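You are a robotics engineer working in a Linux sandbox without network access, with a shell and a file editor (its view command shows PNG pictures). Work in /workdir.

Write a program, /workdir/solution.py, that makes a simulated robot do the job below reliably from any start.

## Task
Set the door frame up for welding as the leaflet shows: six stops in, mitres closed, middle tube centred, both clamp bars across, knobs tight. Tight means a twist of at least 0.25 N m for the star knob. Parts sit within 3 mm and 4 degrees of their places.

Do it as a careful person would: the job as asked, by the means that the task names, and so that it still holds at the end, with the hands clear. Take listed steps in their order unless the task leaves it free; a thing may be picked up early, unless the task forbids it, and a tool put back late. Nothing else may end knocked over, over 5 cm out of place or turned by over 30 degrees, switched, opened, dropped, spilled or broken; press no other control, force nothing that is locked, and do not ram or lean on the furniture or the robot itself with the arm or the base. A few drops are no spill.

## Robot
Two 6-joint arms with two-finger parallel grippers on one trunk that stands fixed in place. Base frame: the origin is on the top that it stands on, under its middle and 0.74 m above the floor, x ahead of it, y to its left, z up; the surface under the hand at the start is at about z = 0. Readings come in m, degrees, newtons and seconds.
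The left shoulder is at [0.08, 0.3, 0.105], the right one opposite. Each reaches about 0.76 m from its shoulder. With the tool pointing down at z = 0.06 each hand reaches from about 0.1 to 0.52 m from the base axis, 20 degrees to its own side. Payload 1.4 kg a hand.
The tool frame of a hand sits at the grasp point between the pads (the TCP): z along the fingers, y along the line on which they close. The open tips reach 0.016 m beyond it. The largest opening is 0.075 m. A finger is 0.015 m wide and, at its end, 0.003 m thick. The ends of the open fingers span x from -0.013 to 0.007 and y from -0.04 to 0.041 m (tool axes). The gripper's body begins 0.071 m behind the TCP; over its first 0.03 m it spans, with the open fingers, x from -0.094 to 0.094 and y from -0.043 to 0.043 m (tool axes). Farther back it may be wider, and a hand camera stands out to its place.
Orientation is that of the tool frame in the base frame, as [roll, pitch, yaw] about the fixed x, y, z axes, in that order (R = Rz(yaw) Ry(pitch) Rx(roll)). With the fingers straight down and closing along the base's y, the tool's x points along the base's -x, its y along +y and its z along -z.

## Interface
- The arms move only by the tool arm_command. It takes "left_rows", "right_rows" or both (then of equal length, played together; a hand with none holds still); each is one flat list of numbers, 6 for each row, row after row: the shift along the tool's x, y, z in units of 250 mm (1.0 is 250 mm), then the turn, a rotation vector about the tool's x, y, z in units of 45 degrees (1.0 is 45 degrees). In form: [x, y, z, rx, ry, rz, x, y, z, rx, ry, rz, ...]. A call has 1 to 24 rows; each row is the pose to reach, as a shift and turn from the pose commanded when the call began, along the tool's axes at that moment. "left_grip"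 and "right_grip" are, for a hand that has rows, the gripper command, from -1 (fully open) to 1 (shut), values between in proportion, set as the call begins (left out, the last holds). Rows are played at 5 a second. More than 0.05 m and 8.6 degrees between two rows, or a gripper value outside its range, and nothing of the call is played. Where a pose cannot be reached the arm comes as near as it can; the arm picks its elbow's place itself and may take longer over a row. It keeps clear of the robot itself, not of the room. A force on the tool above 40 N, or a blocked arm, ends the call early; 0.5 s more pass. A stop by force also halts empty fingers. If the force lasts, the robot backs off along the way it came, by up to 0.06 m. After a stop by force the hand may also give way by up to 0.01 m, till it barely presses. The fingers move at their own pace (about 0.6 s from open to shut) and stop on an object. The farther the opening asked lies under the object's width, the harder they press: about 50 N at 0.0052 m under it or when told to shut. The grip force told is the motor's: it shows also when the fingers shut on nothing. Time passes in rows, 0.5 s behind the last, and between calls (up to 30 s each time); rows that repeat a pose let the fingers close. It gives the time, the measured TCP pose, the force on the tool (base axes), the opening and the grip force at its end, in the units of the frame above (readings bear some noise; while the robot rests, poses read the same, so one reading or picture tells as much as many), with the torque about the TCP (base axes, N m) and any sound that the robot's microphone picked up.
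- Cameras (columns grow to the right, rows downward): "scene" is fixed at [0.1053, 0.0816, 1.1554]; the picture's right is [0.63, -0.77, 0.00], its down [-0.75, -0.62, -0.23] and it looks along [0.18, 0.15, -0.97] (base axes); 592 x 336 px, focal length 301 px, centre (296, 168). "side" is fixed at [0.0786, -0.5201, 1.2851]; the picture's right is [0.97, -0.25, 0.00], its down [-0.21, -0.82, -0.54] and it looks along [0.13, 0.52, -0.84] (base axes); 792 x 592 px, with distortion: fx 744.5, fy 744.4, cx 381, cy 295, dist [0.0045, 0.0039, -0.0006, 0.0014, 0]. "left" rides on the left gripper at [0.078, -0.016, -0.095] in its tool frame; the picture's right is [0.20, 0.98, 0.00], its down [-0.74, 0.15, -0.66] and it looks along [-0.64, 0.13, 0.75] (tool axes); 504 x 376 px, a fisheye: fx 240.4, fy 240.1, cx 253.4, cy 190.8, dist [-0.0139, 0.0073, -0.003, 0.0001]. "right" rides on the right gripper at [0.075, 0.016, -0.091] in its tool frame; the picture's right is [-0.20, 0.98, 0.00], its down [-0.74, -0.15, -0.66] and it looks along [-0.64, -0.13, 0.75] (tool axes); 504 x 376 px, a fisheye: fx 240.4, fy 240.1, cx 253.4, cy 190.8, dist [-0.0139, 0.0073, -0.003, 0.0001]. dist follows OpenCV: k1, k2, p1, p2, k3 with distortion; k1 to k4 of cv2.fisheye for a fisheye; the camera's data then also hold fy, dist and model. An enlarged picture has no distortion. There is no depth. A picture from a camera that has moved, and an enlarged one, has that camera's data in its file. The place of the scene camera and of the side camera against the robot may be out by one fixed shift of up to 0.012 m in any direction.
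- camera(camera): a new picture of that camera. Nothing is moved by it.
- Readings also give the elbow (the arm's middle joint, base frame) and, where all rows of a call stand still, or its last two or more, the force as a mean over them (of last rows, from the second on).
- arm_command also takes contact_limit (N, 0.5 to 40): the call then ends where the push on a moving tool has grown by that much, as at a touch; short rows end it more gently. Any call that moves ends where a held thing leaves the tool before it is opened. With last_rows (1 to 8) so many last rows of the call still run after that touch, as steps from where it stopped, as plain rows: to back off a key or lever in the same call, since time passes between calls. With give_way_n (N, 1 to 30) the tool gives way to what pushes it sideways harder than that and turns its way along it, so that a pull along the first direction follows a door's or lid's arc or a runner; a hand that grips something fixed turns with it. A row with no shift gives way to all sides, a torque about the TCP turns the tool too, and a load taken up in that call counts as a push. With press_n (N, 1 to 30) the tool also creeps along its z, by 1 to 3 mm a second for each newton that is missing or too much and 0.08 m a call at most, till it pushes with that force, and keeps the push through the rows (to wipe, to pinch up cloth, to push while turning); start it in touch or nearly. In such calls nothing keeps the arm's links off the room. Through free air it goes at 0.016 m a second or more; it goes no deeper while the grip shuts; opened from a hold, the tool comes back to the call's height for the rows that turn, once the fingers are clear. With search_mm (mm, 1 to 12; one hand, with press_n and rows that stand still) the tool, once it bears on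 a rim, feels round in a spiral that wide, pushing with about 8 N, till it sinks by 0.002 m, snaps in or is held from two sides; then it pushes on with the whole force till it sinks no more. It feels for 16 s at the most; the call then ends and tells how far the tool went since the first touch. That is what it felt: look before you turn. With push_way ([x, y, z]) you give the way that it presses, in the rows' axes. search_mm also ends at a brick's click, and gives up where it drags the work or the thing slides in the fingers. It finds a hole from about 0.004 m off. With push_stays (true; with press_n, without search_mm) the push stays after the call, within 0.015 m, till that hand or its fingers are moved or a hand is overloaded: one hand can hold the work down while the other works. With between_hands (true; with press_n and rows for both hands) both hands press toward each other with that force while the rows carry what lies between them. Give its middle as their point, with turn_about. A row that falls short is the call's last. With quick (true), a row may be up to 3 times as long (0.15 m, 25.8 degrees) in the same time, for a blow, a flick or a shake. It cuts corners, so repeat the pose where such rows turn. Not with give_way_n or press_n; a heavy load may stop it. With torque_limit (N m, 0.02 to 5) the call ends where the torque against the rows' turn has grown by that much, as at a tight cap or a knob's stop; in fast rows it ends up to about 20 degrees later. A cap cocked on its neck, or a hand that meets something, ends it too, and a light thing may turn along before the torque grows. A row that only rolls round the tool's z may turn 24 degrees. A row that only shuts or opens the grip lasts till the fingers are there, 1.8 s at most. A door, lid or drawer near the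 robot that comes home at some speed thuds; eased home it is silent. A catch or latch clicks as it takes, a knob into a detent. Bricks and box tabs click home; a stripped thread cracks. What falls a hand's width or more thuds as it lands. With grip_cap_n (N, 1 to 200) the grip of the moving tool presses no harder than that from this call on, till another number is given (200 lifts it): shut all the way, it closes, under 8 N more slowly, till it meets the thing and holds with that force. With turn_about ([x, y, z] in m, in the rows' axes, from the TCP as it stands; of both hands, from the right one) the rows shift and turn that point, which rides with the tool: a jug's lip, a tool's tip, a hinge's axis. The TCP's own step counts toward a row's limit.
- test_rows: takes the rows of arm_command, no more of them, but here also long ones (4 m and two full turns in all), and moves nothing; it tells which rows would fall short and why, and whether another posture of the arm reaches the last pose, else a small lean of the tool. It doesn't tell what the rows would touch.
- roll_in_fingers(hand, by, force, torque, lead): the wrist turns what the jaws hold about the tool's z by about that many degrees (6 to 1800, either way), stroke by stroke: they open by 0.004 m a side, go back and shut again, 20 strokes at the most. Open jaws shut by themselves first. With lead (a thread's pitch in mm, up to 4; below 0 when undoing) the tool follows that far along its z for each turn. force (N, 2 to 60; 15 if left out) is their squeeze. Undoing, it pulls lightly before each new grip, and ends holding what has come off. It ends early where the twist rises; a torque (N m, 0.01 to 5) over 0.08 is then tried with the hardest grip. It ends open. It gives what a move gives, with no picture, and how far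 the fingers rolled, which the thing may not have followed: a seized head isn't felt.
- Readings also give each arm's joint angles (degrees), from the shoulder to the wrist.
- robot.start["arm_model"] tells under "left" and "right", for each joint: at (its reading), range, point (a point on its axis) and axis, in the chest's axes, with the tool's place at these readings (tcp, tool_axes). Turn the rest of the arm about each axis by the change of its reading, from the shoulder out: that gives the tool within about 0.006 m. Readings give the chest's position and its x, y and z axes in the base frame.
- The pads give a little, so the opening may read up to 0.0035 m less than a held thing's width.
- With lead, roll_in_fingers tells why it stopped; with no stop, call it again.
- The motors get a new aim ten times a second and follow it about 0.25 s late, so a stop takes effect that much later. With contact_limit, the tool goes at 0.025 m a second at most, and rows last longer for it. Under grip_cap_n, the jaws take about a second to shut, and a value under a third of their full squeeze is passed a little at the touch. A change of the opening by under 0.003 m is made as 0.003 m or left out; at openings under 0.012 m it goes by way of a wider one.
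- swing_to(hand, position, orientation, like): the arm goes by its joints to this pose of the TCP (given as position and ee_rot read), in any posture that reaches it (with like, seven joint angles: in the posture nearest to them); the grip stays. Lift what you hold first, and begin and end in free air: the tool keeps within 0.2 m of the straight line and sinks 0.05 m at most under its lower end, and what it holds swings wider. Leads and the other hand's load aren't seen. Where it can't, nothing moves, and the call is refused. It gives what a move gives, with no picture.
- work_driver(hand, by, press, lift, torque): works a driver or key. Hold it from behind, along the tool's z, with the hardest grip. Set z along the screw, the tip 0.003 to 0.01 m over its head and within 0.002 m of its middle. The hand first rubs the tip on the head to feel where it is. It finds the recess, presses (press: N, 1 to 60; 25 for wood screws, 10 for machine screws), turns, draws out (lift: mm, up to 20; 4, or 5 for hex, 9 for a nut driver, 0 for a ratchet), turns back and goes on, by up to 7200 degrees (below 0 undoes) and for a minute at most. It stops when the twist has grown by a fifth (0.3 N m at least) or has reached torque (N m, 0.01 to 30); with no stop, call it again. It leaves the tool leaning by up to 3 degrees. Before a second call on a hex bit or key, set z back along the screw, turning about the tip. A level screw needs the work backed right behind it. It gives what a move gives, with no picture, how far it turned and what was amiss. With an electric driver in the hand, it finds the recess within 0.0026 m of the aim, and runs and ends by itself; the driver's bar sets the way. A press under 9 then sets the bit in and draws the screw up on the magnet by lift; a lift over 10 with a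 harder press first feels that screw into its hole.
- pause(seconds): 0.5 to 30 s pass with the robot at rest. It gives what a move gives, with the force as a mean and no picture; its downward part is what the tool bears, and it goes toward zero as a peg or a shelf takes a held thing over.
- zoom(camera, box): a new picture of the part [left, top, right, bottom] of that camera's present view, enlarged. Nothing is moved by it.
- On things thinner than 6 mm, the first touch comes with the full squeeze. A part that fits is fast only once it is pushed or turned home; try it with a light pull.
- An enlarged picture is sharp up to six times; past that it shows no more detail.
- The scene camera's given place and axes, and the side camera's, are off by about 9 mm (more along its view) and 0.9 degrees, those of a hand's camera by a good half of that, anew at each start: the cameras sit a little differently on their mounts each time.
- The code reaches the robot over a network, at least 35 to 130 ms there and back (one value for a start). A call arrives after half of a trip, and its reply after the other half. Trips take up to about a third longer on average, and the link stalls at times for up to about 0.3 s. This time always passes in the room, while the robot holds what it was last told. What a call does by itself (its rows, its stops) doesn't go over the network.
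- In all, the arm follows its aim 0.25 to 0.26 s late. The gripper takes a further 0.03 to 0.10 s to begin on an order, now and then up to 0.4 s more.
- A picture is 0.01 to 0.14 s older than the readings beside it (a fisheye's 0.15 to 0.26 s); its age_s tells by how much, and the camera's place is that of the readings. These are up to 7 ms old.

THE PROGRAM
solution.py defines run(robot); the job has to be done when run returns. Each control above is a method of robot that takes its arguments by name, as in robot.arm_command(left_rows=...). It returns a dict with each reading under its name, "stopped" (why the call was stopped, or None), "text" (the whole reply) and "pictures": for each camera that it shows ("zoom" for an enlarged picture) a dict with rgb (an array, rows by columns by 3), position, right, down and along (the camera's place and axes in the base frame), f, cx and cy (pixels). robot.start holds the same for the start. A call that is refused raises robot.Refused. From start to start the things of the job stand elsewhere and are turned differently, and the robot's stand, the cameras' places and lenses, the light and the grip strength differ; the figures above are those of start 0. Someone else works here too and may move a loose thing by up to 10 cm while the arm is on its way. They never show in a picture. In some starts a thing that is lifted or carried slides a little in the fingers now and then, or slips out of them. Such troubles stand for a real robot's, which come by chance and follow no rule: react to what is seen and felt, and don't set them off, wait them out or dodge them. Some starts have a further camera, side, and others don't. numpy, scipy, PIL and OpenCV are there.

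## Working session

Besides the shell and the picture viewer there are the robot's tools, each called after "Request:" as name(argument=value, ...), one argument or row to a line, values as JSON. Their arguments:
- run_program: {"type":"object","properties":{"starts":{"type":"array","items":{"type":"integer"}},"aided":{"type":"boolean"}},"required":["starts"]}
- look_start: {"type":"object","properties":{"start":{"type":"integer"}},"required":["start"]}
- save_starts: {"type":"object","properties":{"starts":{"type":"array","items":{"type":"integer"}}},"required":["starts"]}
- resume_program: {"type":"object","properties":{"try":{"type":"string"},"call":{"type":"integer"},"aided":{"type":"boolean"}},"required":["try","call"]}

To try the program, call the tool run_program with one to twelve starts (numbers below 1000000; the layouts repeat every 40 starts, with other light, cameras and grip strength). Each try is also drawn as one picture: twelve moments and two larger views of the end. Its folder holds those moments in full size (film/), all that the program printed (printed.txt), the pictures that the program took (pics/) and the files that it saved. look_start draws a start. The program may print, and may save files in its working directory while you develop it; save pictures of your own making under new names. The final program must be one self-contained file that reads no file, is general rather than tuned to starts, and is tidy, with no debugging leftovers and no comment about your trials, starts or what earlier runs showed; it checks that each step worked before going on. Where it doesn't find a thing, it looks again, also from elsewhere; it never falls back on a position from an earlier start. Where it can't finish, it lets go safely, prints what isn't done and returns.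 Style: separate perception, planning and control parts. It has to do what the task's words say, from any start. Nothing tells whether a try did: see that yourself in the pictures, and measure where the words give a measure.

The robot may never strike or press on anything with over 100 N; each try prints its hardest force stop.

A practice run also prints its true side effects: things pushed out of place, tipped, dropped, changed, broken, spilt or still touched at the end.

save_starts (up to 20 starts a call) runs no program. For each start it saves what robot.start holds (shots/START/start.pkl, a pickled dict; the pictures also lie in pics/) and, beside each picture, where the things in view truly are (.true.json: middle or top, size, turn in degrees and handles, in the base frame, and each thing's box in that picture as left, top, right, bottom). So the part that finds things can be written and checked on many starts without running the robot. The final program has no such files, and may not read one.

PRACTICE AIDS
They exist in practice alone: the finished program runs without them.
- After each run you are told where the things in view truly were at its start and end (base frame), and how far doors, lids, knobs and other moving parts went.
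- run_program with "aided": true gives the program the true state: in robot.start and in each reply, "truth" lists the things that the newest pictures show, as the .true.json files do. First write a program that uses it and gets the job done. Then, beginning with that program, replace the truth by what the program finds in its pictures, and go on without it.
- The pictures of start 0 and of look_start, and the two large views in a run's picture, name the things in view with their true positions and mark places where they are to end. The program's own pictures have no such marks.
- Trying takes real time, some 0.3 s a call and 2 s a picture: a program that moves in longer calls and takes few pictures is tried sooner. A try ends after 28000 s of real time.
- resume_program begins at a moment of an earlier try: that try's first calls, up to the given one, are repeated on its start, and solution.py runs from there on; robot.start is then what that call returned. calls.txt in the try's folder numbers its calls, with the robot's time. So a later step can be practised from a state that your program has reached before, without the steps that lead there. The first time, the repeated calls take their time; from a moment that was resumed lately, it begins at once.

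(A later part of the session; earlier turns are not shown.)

Request:
run_program(
  starts=[172,173,174,175,176,177,178,179,180,181,182,183],
)

```text
start 172: the program ran to its end; ended at 2292 s after 1614 calls; force stops 0; side effects: none; picture: runs/058_start172/film.png
truly, at the start (base frame, m): round stop middle [0.297, -0.251, 0.021], turned 163.0 degrees; round stop middle [0.18, -0.129, 0.021], turned 132.0 degrees; round stop middle [0.214, 0.008, 0.021], turned 92.0 degrees; round stop middle [0.134, -0.192, 0.012], turned -62.0 degrees; round stop middle [0.195, -0.262, 0.021], turned -92.0 degrees; round stop middle [0.143, -0.373, 0.021], turned 157.0 degrees; long frame tube middle [0.516, 0.24, 0.01], turned 82.0 degrees; long frame tube middle [0.43, 0.263, 0.01], turned -104.0 degrees; short frame tube middle [0.32, 0.207, 0.01], turned -78.0 degrees; short frame tube middle [0.198, 0.215, 0.01], turned -27.0 degrees; middle tube middle [0.178, -0.065, 0.01], turned 162.0 degrees; clamp bar middle [0.518, -0.272, 0.006], turned -98.0 degrees; clamp bar middle [0.486, -0.368, 0.006], turned 138.0 degrees; star knob middle [0.263, -0.434, 0.015], turned -61.0 degrees; star knob middle [0.5, -0.202, 0.015], turned 46.0 degrees; door frame leaflet middle [0.666, 0.01, 0.133], turned -88.0 degrees
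truly, at the end (base frame, m): round stop middle [0.425, -0.125, 0.03], turned -123.0 degrees; round stop middle [0.275, -0.125, 0.03], turned 133.0 degrees; round stop middle [0.275, 0.025, 0.03], turned 61.0 degrees; round stop middle [0.375, 0.075, 0.03], turned 99.0 degrees; round stop middle [0.325, -0.175, 0.03], turned -60.0 degrees; round stop middle [0.425, 0.025, 0.03], turned 172.0 degrees; long frame tube middle [0.403, -0.05, 0.034], turned 90.0 degrees; long frame tube middle [0.297, -0.05, 0.034], turned -90.0 degrees; short frame tube middle [0.35, 0.053, 0.034], turned -180.0 degrees; short frame tube middle [0.351, -0.152, 0.034], turned 0.0 degrees; middle tube middle [0.351, -0.05, 0.034], turned 180.0 degrees; clamp bar middle [0.35, -0.1, 0.05], turned -90.0 degrees; clamp bar middle [0.351, 0.0, 0.05], turned 90.0 degrees; star knob middle [0.35, 0.0, 0.07], turned -127.0 degrees; star knob middle [0.35, -0.1, 0.07], turned -15.0 degrees
The door frame is set up.

start 173: the program ran to its end; ended at 2221 s after 1455 calls; force stops 0; side effects: none; picture: runs/058_start173/film.png
truly, at the start (base frame, m): round stop middle [0.184, 0.092, 0.021], turned 131.0 degrees; round stop middle [0.385, -0.043, 0.021], turned 132.0 degrees; round stop middle [0.236, -0.163, 0.012], turned 173.0 degrees; round stop middle [0.093, 0.074, 0.021], turned -45.0 degrees; round stop middle [0.339, -0.161, 0.021], turned 150.0 degrees; round stop middle [0.46, 0.027, 0.021], turned 120.0 degrees; long frame tube middle [0.527, 0.625, 0.01], turned -126.0 degrees; long frame tube middle [0.403, 0.57, 0.01], turned -97.0 degrees; short frame tube middle [0.298, 0.502, 0.01], turned -100.0 degrees; short frame tube middle [0.149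, 0.466, 0.01], turned 168.0 degrees; middle tube middle [0.171, 0.644, 0.01], turned 122.0 degrees; clamp bar middle [0.57, -0.056, 0.006], turned -141.0 degrees; clamp bar middle [0.508, 0.201, 0.006], turned 176.0 degrees; star knob middle [0.471, -0.068, 0.015], turned 108.0 degrees; star knob middle [0.409, -0.26, 0.015], turned -124.0 degrees; door frame leaflet middle [0.646, 0.252, 0.133], turned -90.0 degrees
truly, at the end (base frame, m): round stop middle [0.375, 0.375, 0.03], turned -87.0 degrees; round stop middle [0.275, 0.175, 0.03], turned -18.0 degrees; round stop middle [0.325, 0.125, 0.03], turned -102.0 degrees; round stop middle [0.425, 0.175, 0.03], turned 58.0 degrees; round stop middle [0.425, 0.325, 0.03], turned 60.0 degrees; round stop middle [0.275, 0.325, 0.03], turned -90.0 degrees; long frame tube middle [0.297, 0.25, 0.034], turned -90.0 degrees; long frame tube middle [0.403, 0.25, 0.034], turned 90.0 degrees; short frame tube middle [0.35, 0.352, 0.034], turned 180.0 degrees; short frame tube middle [0.35, 0.149, 0.034], turned 0.0 degrees; middle tube middle [0.351, 0.25, 0.034], turned 0.0 degrees; clamp bar middle [0.35, 0.2, 0.05], turned -90.0 degrees; clamp bar middle [0.351, 0.3, 0.05], turned 89.0 degrees; star knob middle [0.35, 0.2, 0.07], turned -145.0 degrees; star knob middle [0.35, 0.3, 0.07], turned 157.0 degrees
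Looking again: a stop is not where it was seen.
Looking again: stopped in row 6 (right hand): the held thing left the tool; the commanded pose is now the measured one.
The door frame is set up.

start 174: the program ran to its end; ended at 2129 s after 1466 calls; force stops 0; side effects: none; picture: runs/058_start174/film.png
truly, at the start (base frame, m): round stop middle [0.133, -0.505, 0.021], turned 157.0 degrees; round stop middle [0.184, -0.418, 0.021], turned 148.0 degrees; round stop middle [0.217, -0.282, 0.021], turned 151.0 degrees; round stop middle [0.122, -0.452, 0.021], turned -152.0 degrees; round stop middle [0.201, -0.516, 0.021], turned -97.0 degrees; round stop middle [0.131, -0.213, 0.021], turned 90.0 degrees; long frame tube middle [0.423, 0.291, 0.01], turned 89.0 degrees; long frame tube middle [0.358, 0.215, 0.01], turned -80.0 degrees; short frame tube middle [0.246, 0.18, 0.01], turned -102.0 degrees; short frame tube middle [0.151, 0.139, 0.01], turned 95.0 degrees; middle tube middle [0.204, 0.311, 0.01], turned 135.0 degrees; clamp bar middle [0.469, 0.006, 0.006], turned -177.0 degrees; clamp bar middle [0.474, -0.32, 0.006], turned -105.0 degrees; star knob middle [0.373, -0.475, 0.015], turned -31.0 degrees; star knob middle [0.483, -0.483, 0.015], turned 101.0 degrees; door frame leaflet middle [0.614, -0.001, 0.133], turned -88.0 degrees
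truly, at the end (base frame, m): round stop middle [0.375, -0.025, 0.03], turned -114.0 degrees; round stop middle [0.275, -0.225, 0.03], turned -152.0 degrees; round stop middle [0.225, -0.025, 0.03], turned -165.0 degrees; round stop middle [0.225, -0.175, 0.03], turned -48.0 degrees; round stop middle [0.375, -0.175, 0.03], turned -145.0 degrees; round stop middle [0.325, 0.025, 0.03], turned -134.0 degrees; long frame tube middle [0.353, -0.101, 0.034], turned 90.0 degrees; long frame tube middle [0.247, -0.101, 0.034], turned -90.0 degrees; short frame tube middle [0.3, 0.002, 0.034], turned -179.0 degrees; short frame tube middle [0.3, -0.203, 0.034], turned 0.0 degrees; middle tube middle [0.301, -0.099, 0.034], turned 2.0 degrees; clamp bar middle [0.3, -0.05, 0.05], turned 90.0 degrees; clamp bar middle [0.299, -0.15, 0.05], turned -90.0 degrees; star knob middle [0.3, -0.15, 0.07], turned 163.0 degrees; star knob middle [0.3, -0.05, 0.07], turned -56.0 degrees
Looking again: the fingers missed a clamp bar.
The door frame is set up.

start 175: the program ran to its end; ended at 2344 s after 1591 calls; force stops 0; side effects: none; picture: runs/058_start175/film.png
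truly, at the start (base frame, m): round stop middle [0.337, -0.156, 0.021], turned 75.0 degrees; round stop middle [0.111, -0.098, 0.021], turned 131.0 degrees; round stop middle [0.159, -0.183, 0.021], turned -38.0 degrees; round stop middle [0.23, -0.07, 0.021], turned -18.0 degrees; round stop middle [0.17, -0.37, 0.021], turned -96.0 degrees; round stop middle [0.469, -0.361, 0.021], turned -127.0 degrees; long frame tube middle [0.614, 0.285, 0.01], turned -9.0 degrees; long frame tube middle [0.409, 0.405, 0.01], turned -77.0 degrees; short frame tube middle [0.287, 0.266, 0.01], turned 163.0 degrees; short frame tube middle [0.317, 0.462, 0.01], turned 120.0 degrees; middle tube middle [0.177, 0.236, 0.01], turned -88.0 degrees; clamp bar middle [0.442, -0.166, 0.006], turned -96.0 degrees; clamp bar middle [0.444, -0.253, 0.006], turned -51.0 degrees; star knob middle [0.528, 0.05, 0.015], turned 179.0 degrees; star knob middle [0.411, -0.384, 0.015], turned 117.0 degrees; door frame leaflet middle [0.674, 0.001, 0.133], turned -92.0 degrees
truly, at the end (base frame, m): round stop middle [0.325, -0.075, 0.03], turned 34.0 degrees; round stop middle [0.275, 0.125, 0.03], turned 130.0 degrees; round stop middle [0.425, -0.025, 0.03], turned 126.0 degrees; round stop middle [0.275, -0.025, 0.03], turned -17.0 degrees; round stop middle [0.375, 0.175, 0.03], turned -94.0 degrees; round stop middle [0.425, 0.125, 0.03], turned -126.0 degrees; long frame tube middle [0.403, 0.05, 0.034], turned 90.0 degrees; long frame tube middle [0.297, 0.05, 0.034], turned -90.0 degrees; short frame tube middle [0.35, 0.153, 0.034], turned 180.0 degrees; short frame tube middle [0.35, -0.052, 0.034], turned 1.0 degrees; middle tube middle [0.351, 0.05, 0.034], turned 0.0 degrees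; clamp bar middle [0.349, 0.0, 0.05], turned -90.0 degrees; clamp bar middle [0.35, 0.1, 0.05], turned -91.0 degrees; star knob middle [0.35, 0.1, 0.07], turned 42.0 degrees; star knob middle [0.35, 0.0, 0.07], turned 74.0 degrees
The door frame is set up.

start 176: the program ran to its end; ended at 2234 s after 1440 calls; force stops 0; side effects: none; picture: runs/058_start176/film.png
truly, at the start (base frame, m): round stop middle [0.136, -0.089, 0.021], turned 131.0 degrees; round stop middle [0.19, 0.092, 0.021], turned -80.0 degrees; round stop middle [0.207, -0.165, 0.021], turned -20.0 degrees; round stop middle [0.376, -0.072, 0.021], turned -2.0 degrees; round stop middle [0.158, -0.146, 0.021], turned -79.0 degrees; round stop middle [0.153, 0.008, 0.021], turned -112.0 degrees; long frame tube middle [0.475, 0.372, 0.01], turned 100.0 degrees; long frame tube middle [0.368, 0.502, 0.01], turned -89.0 degrees; short frame tube middle [0.302, 0.411, 0.01], turned -87.0 degrees; short frame tube middle [0.177, 0.445, 0.01], turned -82.0 degrees; middle tube middle [0.262, 0.548, 0.01], turned 43.0 degrees; clamp bar middle [0.514, 0.098, 0.006], turned 14.0 degrees; clamp bar middle [0.378, -0.215, 0.006], turned -20.0 degrees; star knob middle [0.475, -0.173, 0.015], turned 123.0 degrees; star knob middle [0.589, -0.138, 0.015], turned 155.0 degrees; door frame leaflet middle [0.667, 0.131, 0.133], turned -90.0 degrees
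truly, at the end (base frame, m): round stop middle [0.425, 0.225, 0.03], turned -79.0 degrees; round stop middle [0.425, 0.075, 0.03], turned -5.0 degrees; round stop middle [0.325, 0.025, 0.03], turned 85.0 degrees; round stop middle [0.275, 0.075, 0.03], turned 88.0 degrees; round stop middle [0.375, 0.275, 0.03], turned -94.0 degrees; round stop middle [0.275, 0.225, 0.03], turned -146.0 degrees; long frame tube middle [0.403, 0.15, 0.034], turned 90.0 degrees; long frame tube middle [0.297, 0.149, 0.034], turned -90.0 degrees; short frame tube middle [0.351, 0.047, 0.034], turned 0.0 degrees; short frame tube middle [0.35, 0.252, 0.034], turned -179.0 degrees; middle tube middle [0.351, 0.149, 0.034], turned 1.0 degrees; clamp bar middle [0.35, 0.201, 0.05], turned 91.0 degrees; clamp bar middle [0.35, 0.1, 0.05], turned 90.0 degrees; star knob middle [0.35, 0.2, 0.07], turned -53.0 degrees; star knob middle [0.35, 0.1, 0.07], turned 96.0 degrees
Looking again: a long tube has slid too far in the fingers.
The door frame is set up.

start 177: the program ran to its end; ended at 2494 s after 1654 calls; force stops 0; side effects: none; picture: runs/058_start177/film.png
truly, at the start (base frame, m): round stop middle [0.127, 0.043, 0.021], turned 4.0 degrees; round stop middle [0.163, 0.102, 0.021], turned 58.0 degrees; round stop middle [0.134, -0.019, 0.021], turned -23.0 degrees; round stop middle [0.114, -0.106, 0.021], turned 150.0 degrees; round stop middle [0.065, -0.152, 0.021], turned 14.0 degrees; round stop middle [0.353, -0.067, 0.012], turned -179.0 degrees; long frame tube middle [0.499, 0.554, 0.01], turned -104.0 degrees; long frame tube middle [0.419, 0.457, 0.01], turned -86.0 degrees; short frame tube middle [0.344, 0.449, 0.01], turned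 -86.0 degrees; short frame tube middle [0.217, 0.623, 0.01], turned 37.0 degrees; middle tube middle [0.243, 0.373, 0.01], turned 69.0 degrees; clamp bar middle [0.55, -0.137, 0.006], turned 16.0 degrees; clamp bar middle [0.501, 0.223, 0.006], turned 28.0 degrees; star knob middle [0.463, -0.058, 0.015], turned -109.0 degrees; star knob middle [0.428, -0.132, 0.015], turned -62.0 degrees; door frame leaflet middle [0.663, 0.207, 0.133], turned -90.0 degrees
truly, at the end (base frame, m): round stop middle [0.275, 0.075, 0.03], turned 79.0 degrees; round stop middle [0.275, 0.225, 0.03], turned 56.0 degrees; round stop middle [0.425, 0.225, 0.03], turned 169.0 degrees; round stop middle [0.375, 0.275, 0.03], turned 149.0 degrees; round stop middle [0.325, 0.025, 0.03], turned 121.0 degrees; round stop middle [0.425, 0.075, 0.03], turned -22.0 degrees; long frame tube middle [0.296, 0.149, 0.034], turned -90.0 degrees; long frame tube middle [0.403, 0.15, 0.034], turned 90.0 degrees; short frame tube middle [0.35, 0.048, 0.034], turned -1.0 degrees; short frame tube middle [0.35, 0.252, 0.034], turned -180.0 degrees; middle tube middle [0.351, 0.15, 0.034], turned 0.0 degrees; clamp bar middle [0.351, 0.1, 0.05], turned -90.0 degrees; clamp bar middle [0.35, 0.2, 0.05], turned 90.0 degrees; star knob middle [0.35, 0.1, 0.07], turned 161.0 degrees; star knob middle [0.35, 0.2, 0.07], turned -99.0 degrees
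Looking again: stopped in row 6 (left hand): the held thing left the tool; the commanded pose is now the measured one.
The door frame is set up.

start 178: the program ran to its end; ended at 2126 s after 1368 calls; force stops 0; side effects: none; picture: runs/058_start178/film.png
truly, at the start (base frame, m): round stop middle [0.156, 0.211, 0.021], turned 163.0 degrees; round stop middle [0.215, -0.209, 0.021], turned 140.0 degrees; round stop middle [0.37, -0.242, 0.021], turned 71.0 degrees; round stop middle [0.293, -0.357, 0.021], turned 35.0 degrees; round stop middle [0.161, -0.211, 0.021], turned 152.0 degrees; round stop middle [0.476, -0.101, 0.021], turned -157.0 degrees; long frame tube middle [0.554, 0.471, 0.01], turned 8.0 degrees; long frame tube middle [0.283, 0.466, 0.01], turned -90.0 degrees; short frame tube middle [0.404, 0.418, 0.01], turned -97.0 degrees; short frame tube middle [0.162, 0.469, 0.01], turned 16.0 degrees; middle tube middle [0.18, 0.301, 0.01], turned 133.0 degrees; clamp bar middle [0.493, 0.032, 0.006], turned 167.0 degrees; clamp bar middle [0.442, -0.182, 0.006], turned -98.0 degrees; star knob middle [0.171, -0.071, 0.015], turned -71.0 degrees; star knob middle [0.606, -0.118, 0.015], turned -45.0 degrees; door frame leaflet middle [0.652, 0.158, 0.133], turned -89.0 degrees
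truly, at the end (base frame, m): round stop middle [0.425, 0.225, 0.03], turned -152.0 degrees; round stop middle [0.325, 0.025, 0.03], turned 35.0 degrees; round stop middle [0.275, 0.075, 0.03], turned -63.0 degrees; round stop middle [0.375, 0.275, 0.03], turned -10.0 degrees; round stop middle [0.275, 0.225, 0.03], turned -102.0 degrees; round stop middle [0.425, 0.075, 0.03], turned 99.0 degrees; long frame tube middle [0.297, 0.149, 0.034], turned -90.0 degrees; long frame tube middle [0.403, 0.15, 0.034], turned 90.0 degrees; short frame tube middle [0.35, 0.251, 0.034], turned -179.0 degrees; short frame tube middle [0.35, 0.048, 0.034], turned 0.0 degrees; middle tube middle [0.351, 0.15, 0.034], turned -180.0 degrees; clamp bar middle [0.35, 0.2, 0.05], turned 90.0 degrees; clamp bar middle [0.35, 0.1, 0.05], turned -90.0 degrees; star knob middle [0.35, 0.2, 0.07], turned 84.0 degrees; star knob middle [0.35, 0.1, 0.07], turned -56.0 degrees
The door frame is set up.

start 179: the program ran to its end; ended at 2176 s after 1409 calls; force stops 0; side effects: none; picture: runs/058_start179/film.png
truly, at the start (base frame, m): round stop middle [0.219, -0.227, 0.021], turned 165.0 degrees; round stop middle [0.164, 0.03, 0.021], turned 129.0 degrees; round stop middle [0.197, -0.3, 0.021], turned -105.0 degrees; round stop middle [0.211, -0.329, 0.012], turned -67.0 degrees; round stop middle [0.203, -0.058, 0.021], turned 12.0 degrees; round stop middle [0.677, -0.121, 0.021], turned -101.0 degrees; long frame tube middle [0.494, 0.364, 0.01], turned 95.0 degrees; long frame tube middle [0.427, 0.372, 0.01], turned -87.0 degrees; short frame tube middle [0.225, 0.245, 0.01], turned -97.0 degrees; short frame tube middle [0.311, 0.37, 0.01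], turned 165.0 degrees; middle tube middle [0.23, 0.472, 0.01], turned 70.0 degrees; clamp bar middle [0.522, -0.149, 0.006], turned 125.0 degrees; clamp bar middle [0.358, -0.182, 0.006], turned -8.0 degrees; star knob middle [0.482, -0.313, 0.015], turned -77.0 degrees; star knob middle [0.381, -0.299, 0.015], turned -105.0 degrees; door frame leaflet middle [0.655, 0.147, 0.133], turned -98.0 degrees
truly, at the end (base frame, m): round stop middle [0.325, -0.075, 0.03], turned 92.0 degrees; round stop middle [0.275, -0.025, 0.03], turned 113.0 degrees; round stop middle [0.425, -0.025, 0.03], turned 92.0 degrees; round stop middle [0.425, 0.125, 0.03], turned 52.0 degrees; round stop middle [0.275, 0.125, 0.03], turned -34.0 degrees; round stop middle [0.375, 0.175, 0.03], turned -113.0 degrees; long frame tube middle [0.297, 0.05, 0.034], turned -90.0 degrees; long frame tube middle [0.403, 0.05, 0.034], turned 90.0 degrees; short frame tube middle [0.35, 0.152, 0.034], turned -179.0 degrees; short frame tube middle [0.35, -0.052, 0.034], turned 0.0 degrees; middle tube middle [0.35, 0.05, 0.034], turned 0.0 degrees; clamp bar middle [0.35, 0.0, 0.05], turned 90.0 degrees; clamp bar middle [0.349, 0.1, 0.05], turned -90.0 degrees; star knob middle [0.35, 0.1, 0.07], turned 125.0 degrees; star knob middle [0.35, 0.0, 0.07], turned 163.0 degrees
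The door frame is set up.

start 180: the program ran to its end; ended at 2289 s after 1662 calls; force stops 0; side effects: none; picture: runs/058_start180/film.png
truly, at the start (base frame, m): round stop middle [0.343, -0.147, 0.021], turned -136.0 degrees; round stop middle [0.208, -0.116, 0.021], turned -124.0 degrees; round stop middle [0.576, -0.307, 0.021], turned 177.0 degrees; round stop middle [0.489, 0.088, 0.021], turned -131.0 degrees; round stop middle [0.114, -0.158, 0.021], turned 119.0 degrees; round stop middle [0.18, 0.072, 0.021], turned 108.0 degrees; long frame tube middle [0.561, 0.41, 0.01], turned -65.0 degrees; long frame tube middle [0.357, 0.369, 0.01], turned -102.0 degrees; short frame tube middle [0.455, 0.333, 0.01], turned -79.0 degrees; short frame tube middle [0.23, 0.316, 0.01], turned -109.0 degrees; middle tube middle [0.161, 0.156, 0.01], turned 92.0 degrees; clamp bar middle [0.375, -0.37, 0.006], turned -180.0 degrees; clamp bar middle [0.445, -0.244, 0.006], turned -91.0 degrees; star knob middle [0.221, -0.052, 0.015], turned 110.0 degrees; star knob middle [0.51, -0.399, 0.015], turned 121.0 degrees; door frame leaflet middle [0.633, 0.027, 0.133], turned -91.0 degrees
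truly, at the end (base frame, m): round stop middle [0.275, -0.025, 0.03], turned -178.0 degrees; round stop middle [0.325, -0.075, 0.03], turned -167.0 degrees; round stop middle [0.425, 0.125, 0.03], turned -135.0 degrees; round stop middle [0.375, 0.175, 0.03], turned -158.0 degrees; round stop middle [0.425, -0.025, 0.03], turned -15.0 degrees; round stop middle [0.275, 0.125, 0.03], turned 59.0 degrees; long frame tube middle [0.403, 0.051, 0.034], turned 90.0 degrees; long frame tube middle [0.297, 0.051, 0.034], turned -90.0 degrees; short frame tube middle [0.35, 0.152, 0.034], turned -179.0 degrees; short frame tube middle [0.35, -0.051, 0.034], turned 0.0 degrees; middle tube middle [0.349, 0.05, 0.034], turned 1.0 degrees; clamp bar middle [0.349, 0.1, 0.05], turned -90.0 degrees; clamp bar middle [0.35, 0.0, 0.05], turned -91.0 degrees; star knob middle [0.35, 0.1, 0.07], turned 43.0 degrees; star knob middle [0.35, 0.0, 0.07], turned 99.0 degrees
The door frame is set up.

start 181: the program ran to its end; ended at 2124 s after 1441 calls; force stops 0; side effects: none; picture: runs/058_start181/film.png
truly, at the start (base frame, m): round stop middle [0.122, -0.172, 0.021], turned 179.0 degrees; round stop middle [0.146, -0.096, 0.021], turned -10.0 degrees; round stop middle [0.11, 0.074, 0.021], turned -19.0 degrees; round stop middle [0.655, -0.236, 0.021], turned 25.0 degrees; round stop middle [0.394, -0.063, 0.021], turned -140.0 degrees; round stop middle [0.202, -0.14, 0.021], turned -116.0 degrees; long frame tube middle [0.479, 0.441, 0.01], turned 105.0 degrees; long frame tube middle [0.391, 0.474, 0.01], turned -87.0 degrees; short frame tube middle [0.316, 0.418, 0.01], turned -105.0 degrees; short frame tube middle [0.185, 0.446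, 0.01], turned 5.0 degrees; middle tube middle [0.302, 0.598, 0.01], turned 149.0 degrees; clamp bar middle [0.49, -0.063, 0.006], turned -25.0 degrees; clamp bar middle [0.499, 0.069, 0.006], turned 35.0 degrees; star knob middle [0.383, -0.125, 0.015], turned 20.0 degrees; star knob middle [0.519, -0.25, 0.015], turned 93.0 degrees; door frame leaflet middle [0.656, 0.222, 0.133], turned -90.0 degrees
truly, at the end (base frame, m): round stop middle [0.425, 0.225, 0.03], turned 160.0 degrees; round stop middle [0.275, 0.075, 0.03], turned 154.0 degrees; round stop middle [0.275, 0.225, 0.03], turned 12.0 degrees; round stop middle [0.425, 0.075, 0.03], turned 69.0 degrees; round stop middle [0.325, 0.025, 0.03], turned 25.0 degrees; round stop middle [0.375, 0.275, 0.03], turned 154.0 degrees; long frame tube middle [0.297, 0.15, 0.034], turned -90.0 degrees; long frame tube middle [0.403, 0.15, 0.034], turned 90.0 degrees; short frame tube middle [0.35, 0.251, 0.034], turned -179.0 degrees; short frame tube middle [0.349, 0.047, 0.034], turned 0.0 degrees; middle tube middle [0.351, 0.15, 0.034], turned 0.0 degrees; clamp bar middle [0.35, 0.099, 0.05], turned -90.0 degrees; clamp bar middle [0.35, 0.2, 0.05], turned 90.0 degrees; star knob middle [0.35, 0.2, 0.07], turned -106.0 degrees; star knob middle [0.35, 0.1, 0.07], turned -115.0 degrees
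Looking again: a stop is not where it was seen.
The door frame is set up.

start 182: the program ran to its end; ended at 2151 s after 1642 calls; force stops 0; side effects: none; picture: runs/058_start182/film.png
truly, at the start (base frame, m): round stop middle [0.171, 0.135, 0.021], turned 67.0 degrees; round stop middle [0.205, -0.17, 0.021], turned 41.0 degrees; round stop middle [0.231, 0.182, 0.021], turned 98.0 degrees; round stop middle [0.337, -0.124, 0.021], turned -176.0 degrees; round stop middle [0.054, 0.079, 0.021], turned 129.0 degrees; round stop middle [0.199, -0.001, 0.021], turned -171.0 degrees; long frame tube middle [0.482, 0.584, 0.01], turned -108.0 degrees; long frame tube middle [0.381, 0.555, 0.01], turned -95.0 degrees; short frame tube middle [0.279, 0.528, 0.01], turned -98.0 degrees; short frame tube middle [0.14, 0.603, 0.01], turned -50.0 degrees; middle tube middle [0.228, 0.468, 0.01], turned -95.0 degrees; clamp bar middle [0.526, -0.015, 0.006], turned -72.0 degrees; clamp bar middle [0.512, 0.205, 0.006], turned -15.0 degrees; star knob middle [0.348, -0.191, 0.015], turned 0.0 degrees; star knob middle [0.396, -0.129, 0.015], turned -70.0 degrees
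truly, at the end (base frame, m): round stop middle [0.425, 0.325, 0.03], turned 20.0 degrees; round stop middle [0.325, 0.125, 0.03], turned -78.0 degrees; round stop middle [0.275, 0.325, 0.03], turned 98.0 degrees; round stop middle [0.375, 0.375, 0.03], turned -135.0 degrees; round stop middle [0.425, 0.175, 0.03], turned -163.0 degrees; round stop middle [0.275, 0.175, 0.03], turned 145.0 degrees; long frame tube middle [0.297, 0.249, 0.034], turned -90.0 degrees; long frame tube middle [0.403, 0.25, 0.034], turned 90.0 degrees; short frame tube middle [0.35, 0.352, 0.034], turned -179.0 degrees; short frame tube middle [0.35, 0.148, 0.034], turned 0.0 degrees; middle tube middle [0.351, 0.25, 0.034], turned -179.0 degrees; clamp bar middle [0.35, 0.3, 0.05], turned -90.0 degrees; clamp bar middle [0.35, 0.2, 0.05], turned 90.0 degrees; star knob middle [0.35, 0.2, 0.07], turned -85.0 degrees; star knob middle [0.35, 0.3, 0.07], turned -169.0 degrees
The door frame is set up.

start 183: the program ran to its end; ended at 2319 s after 1425 calls; force stops 0; side effects: none; picture: runs/058_start183/film.png
truly, at the start (base frame, m): round stop middle [0.415, -0.068, 0.021], turned -59.0 degrees; round stop middle [0.202, 0.064, 0.021], turned -165.0 degrees; round stop middle [0.449, 0.036, 0.021], turned -10.0 degrees; round stop middle [0.134, 0.04, 0.021], turned 129.0 degrees; round stop middle [0.624, -0.177, 0.021], turned -70.0 degrees; round stop middle [0.523, 0.104, 0.021], turned -179.0 degrees; long frame tube middle [0.573, 0.548, 0.01], turned 86.0 degrees; long frame tube middle [0.408, 0.551, 0.01], turned -111.0 degrees; short frame tube middle [0.244, 0.499, 0.01], turned -106.0 degrees; short frame tube middle [0.104, 0.565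, 0.01], turned -48.0 degrees; middle tube middle [0.236, 0.669, 0.01], turned 40.0 degrees; clamp bar middle [0.191, 0.288, 0.006], turned -16.0 degrees; clamp bar middle [0.504, 0.273, 0.006], turned -11.0 degrees; star knob middle [0.185, -0.117, 0.015], turned -146.0 degrees; star knob middle [0.514, -0.139, 0.015], turned 34.0 degrees; door frame leaflet middle [0.657, 0.206, 0.133], turned -89.0 degrees
truly, at the end (base frame, m): round stop middle [0.325, 0.125, 0.03], turned 108.0 degrees; round stop middle [0.375, 0.375, 0.03], turned 71.0 degrees; round stop middle [0.275, 0.325, 0.03], turned 8.0 degrees; round stop middle [0.275, 0.175, 0.03], turned -155.0 degrees; round stop middle [0.425, 0.175, 0.03], turned -57.0 degrees; round stop middle [0.425, 0.325, 0.03], turned -177.0 degrees; long frame tube middle [0.297, 0.25, 0.034], turned -90.0 degrees; long frame tube middle [0.403, 0.25, 0.034], turned 90.0 degrees; short frame tube middle [0.35, 0.351, 0.034], turned -180.0 degrees; short frame tube middle [0.35, 0.148, 0.034], turned 0.0 degrees; middle tube middle [0.351, 0.25, 0.034], turned 1.0 degrees; clamp bar middle [0.35, 0.2, 0.05], turned -90.0 degrees; clamp bar middle [0.35, 0.301, 0.05], turned 90.0 degrees; star knob middle [0.35, 0.3, 0.07], turned -135.0 degrees; star knob middle [0.35, 0.2, 0.07], turned 99.0 degrees
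Looking again: a stop is not where it was seen.
The door frame is set up.
```

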